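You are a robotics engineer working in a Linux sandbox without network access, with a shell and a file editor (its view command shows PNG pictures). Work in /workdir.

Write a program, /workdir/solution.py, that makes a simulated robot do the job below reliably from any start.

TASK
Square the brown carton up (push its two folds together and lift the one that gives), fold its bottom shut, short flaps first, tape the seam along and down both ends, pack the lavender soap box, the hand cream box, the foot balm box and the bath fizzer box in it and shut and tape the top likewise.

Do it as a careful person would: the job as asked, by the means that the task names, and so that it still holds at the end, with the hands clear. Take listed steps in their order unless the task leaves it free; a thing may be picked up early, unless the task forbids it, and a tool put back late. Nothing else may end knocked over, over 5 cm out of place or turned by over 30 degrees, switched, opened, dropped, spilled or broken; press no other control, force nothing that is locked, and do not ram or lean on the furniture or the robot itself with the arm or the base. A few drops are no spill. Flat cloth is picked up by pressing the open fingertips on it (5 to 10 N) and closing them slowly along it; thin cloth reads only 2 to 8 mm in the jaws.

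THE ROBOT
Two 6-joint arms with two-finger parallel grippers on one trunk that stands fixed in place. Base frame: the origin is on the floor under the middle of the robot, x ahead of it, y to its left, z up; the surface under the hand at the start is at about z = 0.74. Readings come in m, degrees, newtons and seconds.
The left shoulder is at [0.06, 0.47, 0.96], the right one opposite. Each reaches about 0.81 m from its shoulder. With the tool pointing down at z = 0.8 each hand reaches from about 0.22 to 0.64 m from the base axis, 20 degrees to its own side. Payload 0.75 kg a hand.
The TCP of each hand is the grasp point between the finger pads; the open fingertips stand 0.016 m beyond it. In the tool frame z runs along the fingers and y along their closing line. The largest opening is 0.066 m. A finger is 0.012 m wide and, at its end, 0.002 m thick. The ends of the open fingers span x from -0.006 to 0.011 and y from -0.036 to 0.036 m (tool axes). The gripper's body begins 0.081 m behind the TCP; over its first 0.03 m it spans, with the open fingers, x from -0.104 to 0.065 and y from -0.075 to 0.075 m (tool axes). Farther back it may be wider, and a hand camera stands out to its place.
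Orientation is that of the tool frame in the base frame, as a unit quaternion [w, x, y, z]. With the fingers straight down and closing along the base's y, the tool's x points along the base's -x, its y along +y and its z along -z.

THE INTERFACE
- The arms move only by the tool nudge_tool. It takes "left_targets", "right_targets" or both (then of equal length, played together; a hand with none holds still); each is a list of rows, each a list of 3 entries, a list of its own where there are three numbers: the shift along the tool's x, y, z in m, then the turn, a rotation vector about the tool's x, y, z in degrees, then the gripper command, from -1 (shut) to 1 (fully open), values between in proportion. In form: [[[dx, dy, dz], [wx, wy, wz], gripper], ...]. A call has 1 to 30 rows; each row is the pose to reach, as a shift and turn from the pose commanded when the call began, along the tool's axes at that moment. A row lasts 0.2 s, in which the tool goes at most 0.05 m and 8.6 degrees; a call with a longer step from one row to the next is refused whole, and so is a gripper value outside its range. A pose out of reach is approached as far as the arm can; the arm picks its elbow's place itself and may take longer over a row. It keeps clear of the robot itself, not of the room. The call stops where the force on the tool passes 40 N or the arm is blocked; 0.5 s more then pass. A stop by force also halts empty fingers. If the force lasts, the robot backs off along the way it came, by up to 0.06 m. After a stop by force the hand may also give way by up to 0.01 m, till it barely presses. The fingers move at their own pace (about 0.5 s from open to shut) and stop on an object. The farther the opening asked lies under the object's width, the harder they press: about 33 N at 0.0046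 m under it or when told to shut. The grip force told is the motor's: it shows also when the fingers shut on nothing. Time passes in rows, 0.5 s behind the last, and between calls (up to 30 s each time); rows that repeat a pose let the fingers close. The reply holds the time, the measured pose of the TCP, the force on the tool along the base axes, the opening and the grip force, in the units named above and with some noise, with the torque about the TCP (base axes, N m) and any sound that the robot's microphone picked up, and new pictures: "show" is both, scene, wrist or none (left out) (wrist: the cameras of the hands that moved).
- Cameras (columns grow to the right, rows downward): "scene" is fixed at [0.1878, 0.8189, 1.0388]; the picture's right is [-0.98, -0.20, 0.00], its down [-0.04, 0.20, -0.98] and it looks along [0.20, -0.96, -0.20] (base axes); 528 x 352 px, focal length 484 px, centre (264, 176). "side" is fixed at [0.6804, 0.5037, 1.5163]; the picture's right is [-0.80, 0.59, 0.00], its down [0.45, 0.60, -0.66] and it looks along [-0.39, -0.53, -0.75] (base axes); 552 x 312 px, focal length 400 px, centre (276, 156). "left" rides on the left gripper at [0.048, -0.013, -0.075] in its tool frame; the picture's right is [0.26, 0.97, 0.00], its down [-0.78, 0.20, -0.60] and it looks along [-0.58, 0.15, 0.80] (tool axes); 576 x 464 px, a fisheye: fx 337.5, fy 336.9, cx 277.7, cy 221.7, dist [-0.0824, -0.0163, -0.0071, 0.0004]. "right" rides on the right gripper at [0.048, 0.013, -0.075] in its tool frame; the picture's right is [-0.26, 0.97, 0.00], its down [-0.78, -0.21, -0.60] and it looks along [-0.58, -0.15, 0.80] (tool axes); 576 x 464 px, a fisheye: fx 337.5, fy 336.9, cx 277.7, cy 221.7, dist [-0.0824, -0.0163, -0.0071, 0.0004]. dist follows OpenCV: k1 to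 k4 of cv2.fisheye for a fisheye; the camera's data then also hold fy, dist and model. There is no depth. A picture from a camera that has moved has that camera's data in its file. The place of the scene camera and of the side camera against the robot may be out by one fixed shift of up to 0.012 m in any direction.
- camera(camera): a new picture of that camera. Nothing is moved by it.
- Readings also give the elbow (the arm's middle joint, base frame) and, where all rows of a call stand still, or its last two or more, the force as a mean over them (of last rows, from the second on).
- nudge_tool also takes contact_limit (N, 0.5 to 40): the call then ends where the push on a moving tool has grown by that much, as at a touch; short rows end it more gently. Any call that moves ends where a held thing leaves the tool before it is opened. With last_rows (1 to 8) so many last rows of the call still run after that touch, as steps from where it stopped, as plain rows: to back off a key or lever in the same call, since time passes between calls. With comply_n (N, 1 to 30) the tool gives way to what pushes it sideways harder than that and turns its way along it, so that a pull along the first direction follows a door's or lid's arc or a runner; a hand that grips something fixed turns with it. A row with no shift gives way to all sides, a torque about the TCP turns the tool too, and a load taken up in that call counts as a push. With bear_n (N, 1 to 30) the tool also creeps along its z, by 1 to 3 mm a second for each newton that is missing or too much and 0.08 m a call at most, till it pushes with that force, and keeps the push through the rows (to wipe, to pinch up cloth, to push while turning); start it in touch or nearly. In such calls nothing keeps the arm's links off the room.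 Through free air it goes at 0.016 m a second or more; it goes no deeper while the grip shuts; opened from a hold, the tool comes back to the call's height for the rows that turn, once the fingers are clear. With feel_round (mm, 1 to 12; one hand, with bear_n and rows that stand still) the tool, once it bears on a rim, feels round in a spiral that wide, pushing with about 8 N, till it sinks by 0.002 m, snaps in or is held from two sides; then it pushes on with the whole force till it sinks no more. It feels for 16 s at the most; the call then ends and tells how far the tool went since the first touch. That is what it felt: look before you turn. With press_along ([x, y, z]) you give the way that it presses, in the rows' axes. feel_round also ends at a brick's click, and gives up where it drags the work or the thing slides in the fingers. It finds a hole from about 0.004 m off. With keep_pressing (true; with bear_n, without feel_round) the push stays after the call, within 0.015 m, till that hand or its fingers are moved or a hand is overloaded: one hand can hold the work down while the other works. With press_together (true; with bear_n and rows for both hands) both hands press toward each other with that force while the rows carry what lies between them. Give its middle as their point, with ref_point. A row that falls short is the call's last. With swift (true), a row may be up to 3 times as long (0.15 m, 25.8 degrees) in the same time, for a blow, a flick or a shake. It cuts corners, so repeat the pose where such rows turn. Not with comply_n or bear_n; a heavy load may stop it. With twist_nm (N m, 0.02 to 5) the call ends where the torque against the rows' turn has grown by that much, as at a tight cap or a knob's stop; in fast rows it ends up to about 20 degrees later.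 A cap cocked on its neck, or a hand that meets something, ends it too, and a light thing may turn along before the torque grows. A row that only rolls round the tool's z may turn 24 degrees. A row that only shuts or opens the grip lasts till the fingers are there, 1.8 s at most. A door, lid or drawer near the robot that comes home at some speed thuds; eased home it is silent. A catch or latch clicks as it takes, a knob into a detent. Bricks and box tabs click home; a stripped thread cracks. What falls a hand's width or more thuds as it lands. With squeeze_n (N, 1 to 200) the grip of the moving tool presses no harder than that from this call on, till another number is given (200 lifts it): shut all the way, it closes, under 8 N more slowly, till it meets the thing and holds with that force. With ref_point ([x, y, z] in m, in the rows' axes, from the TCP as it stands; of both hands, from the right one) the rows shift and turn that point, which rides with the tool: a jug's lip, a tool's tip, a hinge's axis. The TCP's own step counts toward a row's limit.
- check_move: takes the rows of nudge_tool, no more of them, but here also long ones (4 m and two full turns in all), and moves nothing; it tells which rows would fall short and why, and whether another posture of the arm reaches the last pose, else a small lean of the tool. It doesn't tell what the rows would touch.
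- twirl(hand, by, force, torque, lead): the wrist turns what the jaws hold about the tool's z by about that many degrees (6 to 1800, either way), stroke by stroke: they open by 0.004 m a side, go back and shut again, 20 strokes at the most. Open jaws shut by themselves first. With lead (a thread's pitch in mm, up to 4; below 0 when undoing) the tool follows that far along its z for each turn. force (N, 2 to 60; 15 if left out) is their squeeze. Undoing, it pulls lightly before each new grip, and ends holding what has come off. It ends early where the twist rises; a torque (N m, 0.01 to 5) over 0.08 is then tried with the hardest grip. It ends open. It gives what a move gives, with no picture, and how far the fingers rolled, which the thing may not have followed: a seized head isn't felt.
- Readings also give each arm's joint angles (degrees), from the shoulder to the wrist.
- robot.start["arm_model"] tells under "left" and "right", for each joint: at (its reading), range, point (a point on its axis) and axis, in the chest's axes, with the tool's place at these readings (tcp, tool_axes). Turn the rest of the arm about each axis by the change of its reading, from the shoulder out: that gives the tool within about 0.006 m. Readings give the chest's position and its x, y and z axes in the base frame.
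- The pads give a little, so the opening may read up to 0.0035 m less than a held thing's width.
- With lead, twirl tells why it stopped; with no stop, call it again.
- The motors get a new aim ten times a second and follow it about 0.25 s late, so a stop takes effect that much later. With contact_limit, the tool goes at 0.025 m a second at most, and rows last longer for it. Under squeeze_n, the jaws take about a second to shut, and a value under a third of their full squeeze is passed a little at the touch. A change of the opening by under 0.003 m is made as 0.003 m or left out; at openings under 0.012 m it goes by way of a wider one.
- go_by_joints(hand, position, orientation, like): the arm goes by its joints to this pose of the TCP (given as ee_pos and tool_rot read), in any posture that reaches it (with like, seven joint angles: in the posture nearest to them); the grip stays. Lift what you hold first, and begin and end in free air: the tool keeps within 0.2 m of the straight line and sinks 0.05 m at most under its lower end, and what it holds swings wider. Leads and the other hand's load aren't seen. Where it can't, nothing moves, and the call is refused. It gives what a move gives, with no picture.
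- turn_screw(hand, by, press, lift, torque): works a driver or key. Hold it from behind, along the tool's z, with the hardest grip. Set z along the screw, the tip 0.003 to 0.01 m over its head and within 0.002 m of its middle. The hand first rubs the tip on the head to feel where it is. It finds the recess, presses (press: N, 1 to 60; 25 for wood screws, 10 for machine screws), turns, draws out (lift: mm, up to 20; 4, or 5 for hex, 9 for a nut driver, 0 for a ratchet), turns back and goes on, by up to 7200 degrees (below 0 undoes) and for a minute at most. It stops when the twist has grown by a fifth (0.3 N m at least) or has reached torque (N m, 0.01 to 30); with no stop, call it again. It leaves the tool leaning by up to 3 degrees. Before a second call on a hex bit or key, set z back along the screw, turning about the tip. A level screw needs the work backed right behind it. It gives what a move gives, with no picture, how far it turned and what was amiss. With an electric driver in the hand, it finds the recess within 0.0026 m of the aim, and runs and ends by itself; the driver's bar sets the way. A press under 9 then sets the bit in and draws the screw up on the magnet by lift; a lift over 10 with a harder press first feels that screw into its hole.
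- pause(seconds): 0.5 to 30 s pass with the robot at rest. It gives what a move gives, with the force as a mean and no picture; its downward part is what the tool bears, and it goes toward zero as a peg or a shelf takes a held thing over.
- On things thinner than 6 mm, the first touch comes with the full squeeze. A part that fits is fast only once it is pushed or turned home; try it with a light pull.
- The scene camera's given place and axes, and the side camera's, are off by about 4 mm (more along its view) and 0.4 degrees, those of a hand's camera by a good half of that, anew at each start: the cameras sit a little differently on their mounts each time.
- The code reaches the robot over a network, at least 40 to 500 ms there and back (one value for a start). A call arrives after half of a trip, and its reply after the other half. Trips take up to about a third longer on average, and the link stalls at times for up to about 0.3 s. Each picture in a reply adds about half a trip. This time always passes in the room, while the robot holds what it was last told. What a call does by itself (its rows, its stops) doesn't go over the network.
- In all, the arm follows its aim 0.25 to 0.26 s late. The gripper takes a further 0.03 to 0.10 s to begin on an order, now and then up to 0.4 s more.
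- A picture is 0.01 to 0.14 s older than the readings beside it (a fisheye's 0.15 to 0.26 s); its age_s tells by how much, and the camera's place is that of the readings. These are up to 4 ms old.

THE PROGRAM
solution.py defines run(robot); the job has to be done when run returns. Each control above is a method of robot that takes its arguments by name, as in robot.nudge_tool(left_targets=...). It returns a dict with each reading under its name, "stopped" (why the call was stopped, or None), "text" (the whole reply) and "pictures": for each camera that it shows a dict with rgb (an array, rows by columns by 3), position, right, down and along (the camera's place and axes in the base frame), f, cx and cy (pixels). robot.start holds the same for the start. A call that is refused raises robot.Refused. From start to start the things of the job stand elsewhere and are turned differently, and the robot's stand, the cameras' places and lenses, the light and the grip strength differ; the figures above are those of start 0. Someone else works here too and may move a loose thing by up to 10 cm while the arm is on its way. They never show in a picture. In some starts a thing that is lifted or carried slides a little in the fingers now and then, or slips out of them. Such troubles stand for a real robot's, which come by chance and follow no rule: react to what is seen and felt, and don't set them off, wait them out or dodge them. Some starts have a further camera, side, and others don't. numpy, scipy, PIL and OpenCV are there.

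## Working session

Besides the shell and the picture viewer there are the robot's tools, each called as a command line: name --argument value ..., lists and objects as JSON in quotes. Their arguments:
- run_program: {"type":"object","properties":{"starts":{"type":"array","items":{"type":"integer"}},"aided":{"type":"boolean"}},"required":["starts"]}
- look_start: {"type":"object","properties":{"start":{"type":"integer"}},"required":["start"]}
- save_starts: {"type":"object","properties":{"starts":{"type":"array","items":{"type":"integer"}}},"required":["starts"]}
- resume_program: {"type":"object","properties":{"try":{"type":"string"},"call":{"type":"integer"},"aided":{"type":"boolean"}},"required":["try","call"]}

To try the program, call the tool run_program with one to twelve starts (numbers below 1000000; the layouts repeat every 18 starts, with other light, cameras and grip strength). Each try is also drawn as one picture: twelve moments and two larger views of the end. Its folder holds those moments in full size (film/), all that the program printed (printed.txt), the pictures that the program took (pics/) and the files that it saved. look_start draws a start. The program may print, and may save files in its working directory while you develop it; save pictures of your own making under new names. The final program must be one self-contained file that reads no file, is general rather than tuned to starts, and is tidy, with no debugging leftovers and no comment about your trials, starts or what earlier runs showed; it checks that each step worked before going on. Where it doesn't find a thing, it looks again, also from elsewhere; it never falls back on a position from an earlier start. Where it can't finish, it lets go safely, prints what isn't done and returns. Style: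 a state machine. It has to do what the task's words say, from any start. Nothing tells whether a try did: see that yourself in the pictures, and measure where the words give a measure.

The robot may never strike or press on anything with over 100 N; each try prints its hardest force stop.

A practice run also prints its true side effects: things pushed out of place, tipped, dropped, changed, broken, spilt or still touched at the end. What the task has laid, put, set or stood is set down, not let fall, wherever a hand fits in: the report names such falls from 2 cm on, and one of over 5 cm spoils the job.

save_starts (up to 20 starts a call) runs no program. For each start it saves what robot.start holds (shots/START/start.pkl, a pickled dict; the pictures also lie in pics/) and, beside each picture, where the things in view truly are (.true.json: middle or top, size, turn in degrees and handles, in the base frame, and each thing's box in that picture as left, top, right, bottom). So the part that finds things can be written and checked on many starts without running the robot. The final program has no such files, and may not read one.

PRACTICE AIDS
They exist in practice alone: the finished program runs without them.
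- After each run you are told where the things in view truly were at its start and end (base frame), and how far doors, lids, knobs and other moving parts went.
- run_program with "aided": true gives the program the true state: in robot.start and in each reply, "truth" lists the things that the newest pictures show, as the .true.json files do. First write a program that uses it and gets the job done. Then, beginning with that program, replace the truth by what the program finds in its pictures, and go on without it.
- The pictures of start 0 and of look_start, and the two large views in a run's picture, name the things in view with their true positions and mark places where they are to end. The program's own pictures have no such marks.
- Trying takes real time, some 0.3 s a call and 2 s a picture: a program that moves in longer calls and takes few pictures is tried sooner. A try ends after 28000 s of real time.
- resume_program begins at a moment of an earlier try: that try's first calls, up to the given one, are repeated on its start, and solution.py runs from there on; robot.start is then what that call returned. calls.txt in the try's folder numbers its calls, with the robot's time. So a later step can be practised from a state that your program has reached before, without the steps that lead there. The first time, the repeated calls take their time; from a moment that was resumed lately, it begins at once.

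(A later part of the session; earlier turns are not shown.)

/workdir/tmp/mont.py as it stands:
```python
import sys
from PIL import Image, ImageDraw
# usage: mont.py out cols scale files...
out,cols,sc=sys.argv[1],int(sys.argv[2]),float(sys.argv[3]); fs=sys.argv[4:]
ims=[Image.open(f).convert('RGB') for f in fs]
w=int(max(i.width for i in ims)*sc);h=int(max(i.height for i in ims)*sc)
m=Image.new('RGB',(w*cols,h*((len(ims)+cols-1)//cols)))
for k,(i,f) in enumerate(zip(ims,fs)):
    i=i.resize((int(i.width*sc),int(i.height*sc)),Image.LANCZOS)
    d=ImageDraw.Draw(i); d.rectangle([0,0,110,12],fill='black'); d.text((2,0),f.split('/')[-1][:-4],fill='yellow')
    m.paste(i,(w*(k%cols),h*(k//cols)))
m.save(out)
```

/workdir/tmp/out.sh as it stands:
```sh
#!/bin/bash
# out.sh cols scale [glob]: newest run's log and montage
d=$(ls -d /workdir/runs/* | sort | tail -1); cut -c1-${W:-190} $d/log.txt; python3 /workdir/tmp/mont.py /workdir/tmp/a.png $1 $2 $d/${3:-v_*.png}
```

resume_program --try "007_start1" --call 51 --aided true

```text
start 1: the program ran to its end; ended at 199 s after 31 calls; force stops 0; side effects: care tray was pushed out of place; care carton right is still touched; picture: runs/018_start1/film.png
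truly, at the start (base frame, m): brown carton middle [0.446, -0.038, 0.742], turned -105.0 degrees; lavender soap box middle [0.355, 0.338, 0.759], turned -62.0 degrees; brown carton inside top [0.403, -0.027, 0.813], turned -105.0 degrees; hand cream box middle [0.432, 0.373, 0.761], turned -62.0 degrees; foot balm box middle [0.416, 0.214, 0.758], turned -62.0 degrees; bath fizzer box middle [0.494, 0.247, 0.769], turned -62.0 degrees; brown carton left bottom flap middle [0.374, 0.012, 0.748], turned to 0.0 degrees (shut 90.0, open 0.0); brown carton front bottom flap middle [0.362, -0.016, 0.742], turned to 0.0 degrees (shut 90.0, open 0.0); brown carton left wall middle [0.454, -0.009, 0.748], turned to 2.0 degrees (shut 90.0, open 0.0); brown carton back bottom flap middle [0.327, -0.152, 0.751], turned to 0.0 degrees (shut 90.0, open 0.0); brown carton back wall middle [0.41, -0.174, 0.751], turned to 178.0 degrees (shut 90.0, open 0.0); brown carton right bottom flap middle [0.323, -0.182, 0.744], turned to -0.0 degrees (shut 90.0, open 0.0); brown carton left top flap middle [0.533, -0.03, 0.748], turned to 0.0 degrees (shut 90.0, open 0.0); brown carton front top flap middle [0.529, -0.06, 0.742], turned to 0.0 degrees (shut 90.0, open 0.0); brown carton right wall middle [0.402, -0.203, 0.744], turned to 2.0 degrees (shut 90.0, open 0.0); brown carton back top flap middle [0.494, -0.196, 0.751], turned to 0.0 degrees (shut 90.0, open 0.0)
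truly, at the end (base frame, m): brown carton middle [0.449, -0.006, 0.798], turned -101.0 degrees; lavender soap box middle [0.365, 0.438, 0.759], turned -53.0 degrees; brown carton inside top [0.414, 0.042, 0.857], turned -101.0 degrees; hand cream box middle [0.436, 0.484, 0.761], turned -53.0 degrees; foot balm box middle [0.443, 0.324, 0.758], turned -53.0 degrees; bath fizzer box middle [0.516, 0.369, 0.769], turned -53.0 degrees; brown carton right wall middle [0.422, -0.142, 0.896], turned to 2.0 degrees (shut 90.0, open 0.0); brown carton back wall middle [0.428, -0.114, 0.884], turned to 178.0 degrees (shut 90.0, open 0.0); brown carton right top flap middle [0.503, -0.158, 0.896], turned to -0.0 degrees (shut 90.0, open 0.0); brown carton right bottom flap middle [0.341, -0.126, 0.896], turned to -0.0 degrees (shut 90.0, open 0.0); brown carton back top flap middle [0.512, -0.131, 0.884], turned to 0.0 degrees (shut 90.0, open 0.0); brown carton back bottom flap middle [0.343, -0.098, 0.884], turned to 0.0 degrees (shut 90.0, open 0.0); brown carton front top flap middle [0.534, -0.022, 0.798], turned to 1.3 degrees (shut 90.0, open 0.0); brown carton front bottom flap middle [0.365, 0.011, 0.798], turned to -0.0 degrees (shut 90.0, open 0.0); brown carton left wall middle [0.455, 0.022, 0.786], turned to 2.0 degrees (shut 90.0, open 0.0); brown carton left top flap middle [0.536, 0.006, 0.787], turned to -1.2 degrees (shut 90.0, open 0.0)
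truly, parts that move: brown carton left bottom flap turns from 90 (shut) to 0 (open) degrees: 0 at the start, 0 to 0 on the way, 0 at the end; brown carton front bottom flap turns from 90 (shut) to 0 (open) degrees: 0 at the start, 0 to 0 on the way, -0 at the end; brown carton left wall turns from 90 (shut) to 0 (open) degrees: 2 at the start, 2 to 2 on the way, 2 at the end; brown carton back bottom flap turns from 90 (shut) to 0 (open) degrees: 0 at the start, 0 to 0 on the way, 0 at the end; brown carton back wall turns from 90 (shut) to 0 (open) degrees: 178 at the start, 178 to 178 on the way, 178 at the end; brown carton right bottom flap turns from 90 (shut) to 0 (open) degrees: -0 at the start, -0 to -0 on the way, -0 at the end; brown carton left top flap turns from 90 (shut) to 0 (open) degrees: 0 at the start, -1.3 to 0 on the way, -1.2 at the end; brown carton front top flap turns from 90 (shut) to 0 (open) degrees: 0 at the start, 0 to 1.4 on the way, 1.3 at the end
```

```bash
cd /workdir && W=150 tmp/out.sh 4 0.6; python3 dev/fake.py e10 $(grep SNAP $(ls -d runs/* | tail -1)/log.txt | tail -1 | awk '{print $NF}') 2>&1 | tail -2
```

```text
resumed square 51
#60 t=154.0 down l e[-0.1  1.   6.2] 0.6° F[-8.1  7.7 11.1] w0.0 r e[3.1 0.5 3.7] 0.5° F[-2.4 -1.   2.6] w27.9
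    tips [-112.791   -0.327    0.242] [240.14    2.905  13.016]
#61 t=156.0 push l e[3.9 2.9 6.1] 1.0° F[-4.7  5.4  7.4] w0.0 r e[ 6.1 -6.5  2.7] 0.8° F[-4.5 -5.1  2.3] w28.6
    tips [-115.58     3.211    0.122] [211.279   7.794  12.345]
   carton#62 push  [0.453, -0.026, 0.742] -105.0 0 bbf=0 btf=0 bw=178 fbf=0 ftf=0 lbf=0 ltf=0 lw=2 rbf=0 rw=2
#63 t=158.2 push2 l e[12.5 10.8  6.4] 2.0° F[-3.7  7.  10.1] w0.0 r e[  7.  -16.8  -3.5] 1.8° F[-0.1 -8.3 -4.4] w29.5
    tips [-125.447    9.64     0.397] [201.018  11.399  17.077]
   carton#64 push2  [0.461, -0.018, 0.743] -105.0 1 bbf=0 btf=0 bw=178 fbf=0 ftf=0 lbf=0 ltf=0 lw=2 rbf=0 rw=2
#65 t=160.7 25 l e[14.2 11.9  6.1] 2.2° F[-1.9  6.1  8.2] w0.0 r e[ 6.6 -3.8 -0.7] 0.9° F[ 3.6  0.4 -4.3] w28.2
    tips [-126.903   10.958    0.188] [197.645   7.548  54.645]
   carton#66 25  [0.461, -0.016, 0.754] -106.0 7 bbf=0 btf=0 bw=178 fbf=0 ftf=0 lbf=0 ltf=0 lw=2 rbf=0 rw=2
#67 t=165.0 65 l e[13.8 11.1  6.2] 2.2° F[-1.8  6.2  8.4] w0.0 r e[ 4.4 -5.6  4.5] 1.0° F[-0.6 -1.9 -0.3] w29.5
    tips [-126.063   10.894    0.256] [147.397   5.955 123.383]
   carton#68 65  [0.464, -0.01, 0.783] -106.0 24 bbf=0 btf=0 bw=178 fbf=0 ftf=0 lbf=0 ltf=0 lw=2 rbf=0 rw=2
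#69 t=168.3 85 l e[14.2 11.6  5.9] 2.7° F[-1.7  6.6  8.3] w0.0 r e[ 23.5 -23.5  11.7] 3.5° F[ -6.3 -15.   10.8] w31.5
    tips [-126.574   11.038   -0.005] [111.542  29.832 141.811]
   carton#70 85  [0.471, -0.005, 0.794] -101.0 31 bbf=0 btf=0 bw=178 fbf=0 ftf=0 lbf=0 ltf=0 lw=2 rbf=0 rw=2
#71 t=173.7 alone l e[-1.2  0.1 -6.8] 0.9° F[ 1.5 -0.2 -2.2] w0.0 r e[12.1 -6.1 11.2] 2.7° F[-2.4 -3.   4.2] w30.8
    tips [-269.74    -1.331  243.27 ] [ 97.57   13.893 141.485]
   carton#72 alone  [0.462, 0.012, 0.795] -102.0 31 bbf=0 btf=0 bw=178 fbf=0 ftf=1 lbf=0 ltf=-1 lw=2 rbf=0 rw=2
#74 t=184.5 135 l e[-1.1  0.3 -2.8] 0.4° F[ 1.6 -1.1 -0.9] w0.0 r e[19.1 -3.3 23.2] 3.6° F[-2.4 -4.7  8.8] w36.5
    tips [-269.914   -1.136  247.259] [-13.424  20.091 111.562]
   carton#75 135  [0.5, 0.129, 0.783] -102.0 24 bbf=0 btf=0 bw=178 fbf=0 ftf=1 lbf=0 ltf=-1 lw=2 rbf=0 rw=2
   ! 76 stopped in row 18 (right hand): the held thing left the tool; the commanded pose is now the measured one
   box#78 [ 0.435 -0.068  0.841] yaw -101.4 up [ 0.139 -0.99  -0.002] rms 34.0 bbf=0 btf=0 bw=178 fbf=0 ftf=1 lbf=0 ltf=-1 lw=2 rbf=0 rtf=0 rw=2
   box#81 [ 0.436 -0.067  0.846] yaw -104.8 up [ 0.056 -0.991 -0.118] rms 34.2 bbf=0 btf=0 bw=178 fbf=0 ftf=1 ltf=-1 lw=2 rbf=0 rtf=0 rw=2
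SNAP turn call 82 t 198.8
    raise Trouble(f"the {hand} hand finds no way to {np.round(poses[0].p, 3)}")
sol.Trouble: the left hand finds no way to [0.473 0.078 0.862]
```

```bash
cd /workdir && ls -la . src dev tmp snaps | head -150
```

```text
.:
total 48
drwxr-xr-x 10 agent agent 4096 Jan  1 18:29 .
drwxr-xr-x 22 root  root  4096 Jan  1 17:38 ..
drwxr-xr-x  2 agent agent 4096 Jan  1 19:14 dev
drwxr-xr-x  2 agent agent 4096 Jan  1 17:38 pics
drwxr-xr-x 20 agent agent 4096 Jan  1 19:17 runs
drwxr-xr-x 20 agent agent 4096 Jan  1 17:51 shots
drwxr-xr-x  2 agent agent 4096 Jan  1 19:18 snaps
-rw-r--r--  1 agent agent   94 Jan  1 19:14 solution.py
drwxr-xr-x  2 agent agent 4096 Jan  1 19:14 src
drwxr-xr-x  3 agent agent 4096 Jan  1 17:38 start0
drwxr-xr-x  2 agent agent 4096 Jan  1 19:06 tmp

dev:
total 116
drwxr-xr-x  2 agent agent  4096 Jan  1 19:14 .
drwxr-xr-x 10 agent agent  4096 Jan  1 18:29 ..
-rw-r--r--  1 agent agent  1212 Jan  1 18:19 e1.py
-rw-r--r--  1 agent agent  3081 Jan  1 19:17 e10.py
-rw-r--r--  1 agent agent  2041 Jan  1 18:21 e2.py
-rw-r--r--  1 agent agent   260 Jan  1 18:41 e3.py
-rw-r--r--  1 agent agent  1220 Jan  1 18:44 e4.py
-rw-r--r--  1 agent agent  1397 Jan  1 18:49 e5.py
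-rw-r--r--  1 agent agent   557 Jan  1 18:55 e6.py
-rw-r--r--  1 agent agent  1486 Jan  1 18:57 e7.py
-rw-r--r--  1 agent agent  1056 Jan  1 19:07 e8.py
-rw-r--r--  1 agent agent   985 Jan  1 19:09 e9.py
-rw-r--r--  1 agent agent  2920 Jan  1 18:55 fake.py
-rw-r--r--  1 agent agent  1999 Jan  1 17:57 kin.py
-rw-r--r--  1 agent agent  5691 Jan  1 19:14 lab.py
-rw-r--r--  1 agent agent  2070 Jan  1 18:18 pnp.py
-rw-r--r--  1 agent agent  5658 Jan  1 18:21 rig.py
-rw-r--r--  1 agent agent 36781 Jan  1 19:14 sol.py
-rw-r--r--  1 agent agent  1910 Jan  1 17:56 vis.py

snaps:
total 88
drwxr-xr-x  2 agent agent  4096 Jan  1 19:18 .
drwxr-xr-x 10 agent agent  4096 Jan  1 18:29 ..
-rw-r--r--  1 agent agent  8242 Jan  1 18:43 135.8_0.297_-0.451_1.058_0.302_0.417_1.059.pkl
-rw-r--r--  1 agent agent  8305 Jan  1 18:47 173.5_0.434_-0.150_0.900_0.486_0.082_0.753.pkl
-rw-r--r--  1 agent agent  8456 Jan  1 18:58 178.7_0.449_-0.204_1.030_0.387_0.039_0.864.pkl
-rw-r--r--  1 agent agent 11188 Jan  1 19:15 192.8_0.430_-0.138_0.951_0.509_0.224_1.011.pkl
-rw-r--r--  1 agent agent  8472 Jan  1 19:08 195.6_0.426_-0.081_0.949_0.426_0.019_0.820.pkl
-rw-r--r--  1 agent agent 11187 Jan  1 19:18 198.8_0.428_-0.169_0.918_0.515_0.227_0.995.pkl
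-rw-r--r--  1 agent agent   495 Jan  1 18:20 27.4_0.419_-0.144_0.890_0.477_0.079_0.756.pkl
-rw-r--r--  1 agent agent   495 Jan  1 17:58 28.2_0.417_-0.140_0.893_0.475_0.064_0.757.pkl

src:
total 60
drwxr-xr-x  2 agent agent 4096 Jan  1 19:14 .
drwxr-xr-x 10 agent agent 4096 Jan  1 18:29 ..
-rw-r--r--  1 agent agent 5169 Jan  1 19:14 10_geometry.py
-rw-r--r--  1 agent agent 8785 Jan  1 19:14 20_motion.py
-rw-r--r--  1 agent agent 5698 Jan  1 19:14 25_space.py
-rw-r--r--  1 agent agent 4498 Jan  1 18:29 30_camera.py
-rw-r--r--  1 agent agent 6154 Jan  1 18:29 40_flat.py
-rw-r--r--  1 agent agent 3824 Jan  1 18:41 50_views.py
-rw-r--r--  1 agent agent 2653 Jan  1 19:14 80_job.py

tmp:
total 137016
drwxr-xr-x  2 agent agent     4096 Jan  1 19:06 .
drwxr-xr-x 10 agent agent     4096 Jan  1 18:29 ..
-rw-r--r--  1 agent agent 35610611 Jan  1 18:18 004_start10.pkl
-rw-r--r--  1 agent agent 35607475 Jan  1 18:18 004_start15.pkl
-rw-r--r--  1 agent agent 42137892 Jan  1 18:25 006_start1.pkl
-rw-r--r--  1 agent agent  1379622 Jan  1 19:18 a.png
-rw-r--r--  1 agent agent  1487666 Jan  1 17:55 b.png
-rwxr-xr-x  1 agent agent       51 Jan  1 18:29 build.sh
-rw-r--r--  1 agent agent     1223 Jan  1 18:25 c1.py
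-rw-r--r--  1 agent agent     2224 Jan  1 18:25 c2.py
-rw-r--r--  1 agent agent     2343 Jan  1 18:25 c3.py
-rw-r--r--  1 agent agent     1403 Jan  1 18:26 c4.py
-rw-r--r--  1 agent agent      772 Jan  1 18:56 g1.py
-rw-r--r--  1 agent agent      635 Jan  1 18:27 kp.py
-rw-r--r--  1 agent agent     1854 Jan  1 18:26 lag.py
-rw-r--r--  1 agent agent  3317563 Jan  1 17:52 m_left0.png
-rw-r--r--  1 agent agent  3402594 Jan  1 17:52 m_left1.png
-rw-r--r--  1 agent agent  3297444 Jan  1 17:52 m_right0.png
-rw-r--r--  1 agent agent  3379637 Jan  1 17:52 m_right1.png
-rw-r--r--  1 agent agent  2722110 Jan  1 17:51 m_scene0.png
-rw-r--r--  1 agent agent  2662413 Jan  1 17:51 m_scene1.png
-rw-r--r--  1 agent agent  2566435 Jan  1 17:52 m_side0.png
-rw-r--r--  1 agent agent  2632656 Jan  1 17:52 m_side1.png
-rw-r--r--  1 agent agent      609 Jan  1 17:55 mont.py
-rwxr-xr-x  1 agent agent      215 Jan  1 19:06 out.sh
-rw-r--r--  1 agent agent      780 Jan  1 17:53 summ.py
-rw-r--r--  1 agent agent      949 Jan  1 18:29 t1.py
-rw-r--r--  1 agent agent      826 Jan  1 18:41 t2.py
-rwxr-xr-x  1 agent agent      142 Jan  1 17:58 use.sh
```

```bash
cd /workdir && cat src/10_geometry.py src/20_motion.py
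```

```text
import re

import cv2
import numpy as np
from scipy.ndimage import map_coordinates
from scipy.optimize import least_squares, minimize
from scipy.spatial import cKDTree
from scipy.spatial.transform import Rotation

TABLE = 0.74
HANDS = ("left", "right")


class Trouble(Exception):
    """A step did not work and cannot be put right where it stands."""


# ---------------------------------------------------------------- geometry

def vec(*values):
    return np.array(values, float)


def unit(v):
    return v / np.linalg.norm(v, axis=-1, keepdims=True)


def wrap(angle):
    return (angle + 180) % 360 - 180


def cos_sin(angle):
    return np.cos(np.radians(angle)), np.sin(np.radians(angle))


def rot_x(angle):
    c, s = cos_sin(angle)
    return np.array([[1, 0, 0], [0, c, -s], [0, s, c]])


def rot_y(angle):
    c, s = cos_sin(angle)
    return np.array([[c, 0, s], [0, 1, 0], [-s, 0, c]])


def rot_z(angle):
    c, s = cos_sin(angle)
    return np.array([[c, -s, 0], [s, c, 0], [0, 0, 1]])


def from_rotvec(v):
    return Rotation.from_rotvec(v, degrees=True).as_matrix()


def to_rotvec(R):
    return Rotation.from_matrix(R).as_rotvec(degrees=True)


class Pose:
    """A rigid placement. pose @ pose composes, pose @ points maps points."""

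    def __init__(self, p=(0, 0, 0), R=None):
        self.p = np.array(p, float)
        self.R = np.eye(3) if R is None else R

    def __matmul__(self, other):
        if isinstance(other, Pose):
            return Pose(self.p + self.R @ other.p, self.R @ other.R)
        return self.p + np.asarray(other, float) @ self.R.T

    def inv(self):
        return Pose(-self.R.T @ self.p, self.R.T)

    def shifted(self, *shift):
        return Pose(self.p + np.ravel(shift), self.R)

    def toward(self, other, t):
        return Pose(self.p + t * (other.p - self.p), self.R @ from_rotvec(t * to_rotvec(self.R.T @ other.R)))

    def gap(self, other):
        """Distance and angle to another pose."""
        return np.linalg.norm(other.p - self.p), np.linalg.norm(to_rotvec(self.R.T @ other.R))

    @property
    def yaw(self):
        return np.degrees(np.arctan2(self.R[1, 0], self.R[0, 0]))


def on_table(x, y, yaw):
    return Pose((x, y, TABLE), rot_z(yaw))


def aim(heading, tilt=0.0, roll=0.0):
    """Tool axes: fingers tilted from straight down toward a heading, then rolled about themselves."""
    return rot_z(heading) @ rot_y(-tilt) @ np.diag([-1.0, 1, -1]) @ rot_z(roll)


def placed(point, R, at):
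    """The tool pose that brings a point of the tool to a place."""
    return Pose(np.array(at, float) - R @ np.array(point, float), R)


# -------------------------------------------------------------- kinematics

SHOULDER = {"left": vec(0.06, 0.47, 0.96), "right": vec(0.06, -0.47, 0.96)}
JOINT_SIGN = {"left": vec(-1, 1, 1, -1, 1, -1), "right": vec(1, 1, 1, 1, 1, 1)}
JOINT_RANGE = np.array([[-175, 175], [-104, 70], [2, 178], [-175, 175], [-105, 126], [-175, 175]], float)
UPPER_ARM, FOREARM, HAND = vec(0.06, 0, 0.3), 0.3, 0.2


def links(hand, q):
    """Elbow, wrist and tool pose at these joint angles."""
    elbow = SHOULDER[hand] + rot_z(q[0]) @ rot_y(q[1]) @ UPPER_ARM
    forearm = rot_z(q[0]) @ rot_y(q[1] + q[2])
    wrist = elbow + FOREARM * forearm[:, 2]
    R = forearm @ rot_z(q[3]) @ rot_y(q[4]) @ rot_z(q[5])
    return elbow, wrist, Pose(wrist + HAND * R[:, 2], R)


def forward(hand, q):
    return links(hand, q)[2]


def inverse(hand, pose, near=None):
    """Joint angles for a tool pose, in the posture nearest to `near`; None if out of reach."""
    w = pose.p - HAND * pose.R[:, 2] - SHOULDER[hand]
    upper, span = np.linalg.norm(UPPER_ARM), np.linalg.norm(w)
    if not 0.05 < span < upper + FOREARM - 1e-3:
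        return None
    crook = np.arctan2(UPPER_ARM[0], UPPER_ARM[2])
    at_shoulder = np.arccos((upper ** 2 + span ** 2 - FOREARM ** 2) / (2 * upper * span))
    at_elbow = np.arccos((upper ** 2 + FOREARM ** 2 - span ** 2) / (2 * upper * FOREARM))
    arm = np.degrees([np.arctan2(w[1], w[0]),
                      np.arctan2(np.hypot(w[0], w[1]), w[2]) - at_shoulder - crook,
                      np.pi - at_elbow + crook])
    M = (rot_z(arm[0]) @ rot_y(arm[1] + arm[2])).T @ pose.R
    wrist = np.degrees([np.arctan2(M[1, 2], M[0, 2]), np.arccos(np.clip(M[2, 2], -1, 1)), np.arctan2(M[2, 1], -M[2, 0])])
    if near is None:
        return np.r_[arm, wrist]
    postures = [np.r_[arm, near[3:] + wrap(x - near[3:])] for x in (wrist, wrist * (1, -1, 1) + (180, 0, 180))]
    return min(postures, key=lambda q: np.abs(q - near).sum())


def joint_margin(q):
    """Degrees left to the nearest joint stop."""
    return -99.0 if q is None else min((q - JOINT_RANGE[:, 0]).min(), (JOINT_RANGE[:, 1] - q).min())


def gravity_load(hand, q):
    """The arm's own weight as torque about the shoulder and the elbow."""
    elbow, wrist, tool = links(hand, q)
    out = vec(*cos_sin(q[0]), 0)
    masses = [(0.8, (SHOULDER[hand] + elbow) / 2), (0.7, (elbow + wrist) / 2), (0.9, wrist + 0.08 * tool.R[:, 2])]
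    return (9.8 * sum(m * (c - SHOULDER[hand]) @ out for m, c in masses),
            9.8 * sum(m * (c - elbow) @ out for m, c in masses[1:]))


# ------------------------------------------------------------------ motion

ROW_TIME, ROW_SHIFT, ROW_TURN = 0.2, 0.04, 6.5
OPEN, SHUT = 0.066, 0.0
FINGERTIP = vec(0.003, 0, 0.016)


class Arm:
    """One arm. Poses are true ones; `errors` tells how the motors' readings differ from them."""

    def __init__(self, hand, reply):
        self.hand = hand
        self.errors = np.zeros(15)
        self.reply = reply
        self.sent = self.read_pose()
        self.opening = OPEN
        self.load = np.zeros((0, 3))
        self.trim = np.zeros(6)
        self.drift = np.zeros(6)
        self.q = self.joints()

    def read_pose(self):
        w, x, y, z = self.reply[self.hand + "_tool_rot"]
        return Pose(self.reply[self.hand + "_ee_pos"], Rotation.from_quat([x, y, z, w]).as_matrix())

    def read_joints(self):
        told = np.delete(self.reply[self.hand + "_joint angles"], 2) * JOINT_SIGN[self.hand]
        q = inverse(self.hand, self.read_pose(), told)
        return q if q is not None and np.abs(q - told).max() < 1 else told

    def joints(self):
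        return self.read_joints() + self.errors[:6]

    def place(self, q):
        return forward(self.hand, q).shifted(self.errors[6:9])

    def solve(self, pose, near=None):
        return inverse(self.hand, pose.shifted(-self.errors[6:9]), near)

    @property
    def pose(self):
        """Where the tool is."""
        return self.place(self.joints())

    @property
    def target(self):
        """Where the tool was last asked to be."""
        return self.place(self.q)

    @property
    def width(self):
        return self.reply[self.hand + "_width"]

    @property
    def force(self):
        return np.array(self.reply[self.hand + "_ft_force"])

    def lag(self, q):
        """How far the joints are expected to rest from their command, by weight and friction."""
        shoulder, elbow = gravity_load(self.hand, q)
        sag = vec(0, 0.09 * shoulder - 0.05, -0.07 * elbow, 0.3, 0.2, -0.1)
        friction = vec(0.05, 0.15 + 0.05 * abs(shoulder), 0.2, 0.1, 0.15, 0.1)
        return sag - friction * self.drift

    def command(self, q):
        """The pose to send so that the joints come to q."""
        self.drift = np.clip(self.drift + (q - self.q) / 0.25, -1, 1)
        self.q = q
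        return forward(self.hand, q - self.errors[:6] - self.lag(q) + self.trim)

    def halted(self, sent):
        """Take over the pose at which a call was stopped."""
        self.sent = sent
        q = inverse(self.hand, sent, self.read_joints())
        q = (self.read_joints() if q is None else q) + self.errors[:6] - self.trim
        self.q = q + self.lag(q)


class Rig:
    """The two arms and their cameras."""

    def __init__(self, robot):
        self.robot = robot
        self.arms = {hand: Arm(hand, robot.start) for hand in HANDS}
        self.left, self.right = self.arms["left"], self.arms["right"]
        self.mounts = {hand: self.arms[hand].read_pose().inv() @ camera_pose(robot.start["pictures"][hand])
                       for hand in HANDS}

    def call(self, name, **arguments):
        reply = getattr(self.robot, name)(**arguments)
        for arm in self.arms.values():
            if arm.hand + "_ee_pos" in reply:
                arm.reply = reply
        return reply

    def wait(self, seconds=0.5):
        self.call("pause", seconds=seconds)

    def look(self, hand):
        """A picture from a hand's camera."""
        arm = self.arms[hand]
        picture = self.call("camera", camera=hand)["pictures"][hand]
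        return View(picture, hand, arm.read_joints(), arm.read_pose().inv() @ camera_pose(picture), arm.errors)

    def play(self, tracks, **options):
        """Run rows of (joints, opening) for one or both hands. Returns why it stopped, or None."""
        count = len(next(iter(tracks.values())))
        for first in range(0, count, 24):
            rows, sent = {}, {}
            for hand, track in tracks.items():
                arm, part = self.arms[hand], track[first:first + 24]
                sent[hand] = [arm.sent] + [arm.command(q) for q, _ in part]
                steps = [arm.sent.inv() @ pose for pose in sent[hand][1:]]
                rows[hand + "_targets"] = [[s.p.tolist(), to_rotvec(s.R).tolist(), float(np.clip(2 * w / OPEN - 1, -1, 1))]
                                           for s, (_, w) in zip(steps, part)]
                arm.sent, arm.opening = sent[hand][-1], part[-1][1]
            reply = self.call("nudge_tool", **rows, **options)
            if reply["stopped"]:
                for hand in tracks:
                    self.arms[hand].halted(self.stopped_at(self.arms[hand], sent[hand], reply["text"]))
                return reply["stopped"]
        return None

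    @staticmethod
    def stopped_at(arm, poses, text):
        """The commanded pose after a stop: the measured one, or the point on the rows' line nearest to it."""
        here = arm.read_pose()
        row = re.search(r"in row (\d+)", text)
        if "on the row's line" not in text or not row:
            return here
        poses, nearest = poses[:int(row.group(1)) + 1], []
        for a, b in zip(poses, poses[1:]):
            step = b.p - a.p
            nearest.append(a.toward(b, np.clip((here.p - a.p) @ step / (step @ step + 1e-12), 0, 1)))
        return min(nearest, key=lambda pose: np.linalg.norm(pose.p - here.p))

    def move(self, left=None, right=None, speed=0.12, turn=30.0, hold=0, opening=None, **options):
        """Straight lines through poses (one, or a list) for one or both hands, in step with each other."""
        paths = {hand: path if isinstance(path, list) else [path]
                 for hand, path in zip(HANDS, (left, right)) if path is not None}
        tracks = {hand: [] for hand in paths}
        last = {hand: self.arms[hand].target for hand in paths}
        for k in range(max(map(len, paths.values()))):
            goal = {hand: path[min(k, len(path) - 1)] for hand, path in paths.items()}
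            distance, angle = np.max([last[hand].gap(goal[hand]) for hand in paths], axis=0)
            count = max(1, int(np.ceil(max(distance / min(speed * ROW_TIME, ROW_SHIFT * 0.8),
                                           angle / min(turn * ROW_TIME, ROW_TURN)) - 1e-3)))
            for hand, track in tracks.items():
                arm = self.arms[hand]
                for i in range(count):
                    q = arm.solve(last[hand].toward(goal[hand], (i + 1) / count), track[-1][0] if track else arm.q)
                    if joint_margin(q - arm.errors[:6] if q is not None else None) < 0:
                        raise Trouble(f"the {hand} hand cannot reach {np.round(goal[hand].p, 3)}")
                    track.append((q, arm.opening if opening is None else opening))
            last = goal
        return self.play({hand: track + track[-1:] * hold for hand, track in tracks.items()}, **options)

    def swing(self, hand, postures, pace=1.0, **options):
        """Go by the joints through these postures."""
        arm, track = self.arms[hand], []
        last = arm.q
        for q in postures:
            fine = [arm.place(last + (q - last) * t) for t in np.linspace(0, 1, 9)]
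            distance, angle = 8 * np.max([a.gap(b) for a, b in zip(fine, fine[1:])], axis=0)
            count = int(np.ceil(max(distance / (ROW_SHIFT * 0.8), angle / ROW_TURN, np.abs(q - last).max() / 8, 1) / pace))
            track += [(last + (q - last) * (i + 1) / count, arm.opening) for i in range(count)]
            last = q
        return self.play({hand: track}, **options)

    def grip(self, hand, opening, hold=4, **options):
        return self.play({hand: [(self.arms[hand].q, opening)] * hold}, **options)

    def settle(self, *hands, within=0.0015):
        """In free air: trim the command till the tool rests where it was asked to."""
        for _ in range(4):
            off = [self.arms[hand] for hand in hands]
            off = [arm for arm in off if np.any(np.array(arm.pose.gap(arm.target)) > (within, 0.7))]
            if not off:
                return
            for arm in off:
                arm.trim = np.clip(arm.trim + 0.8 * (arm.q - arm.joints()), -2.5, 2.5)
            self.play({arm.hand: [(arm.q, arm.opening)] * 2 for arm in off})

    def resync(self, hand):
        """In free air: make the commanded pose known again after a stop."""
        arm = self.arms[hand]
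        arm.trim = np.zeros(6)
        arm.sent = arm.command(arm.q)
        x, y, z, w = Rotation.from_matrix(arm.sent.R).as_quat()
        like = np.insert((arm.q - arm.errors[:6]) * JOINT_SIGN[hand], 2, 0)
        self.call("go_by_joints", hand=hand, position=arm.sent.p.tolist(),
                  orientation=[float(v) for v in (w, x, y, z)], like=like.tolist())
```

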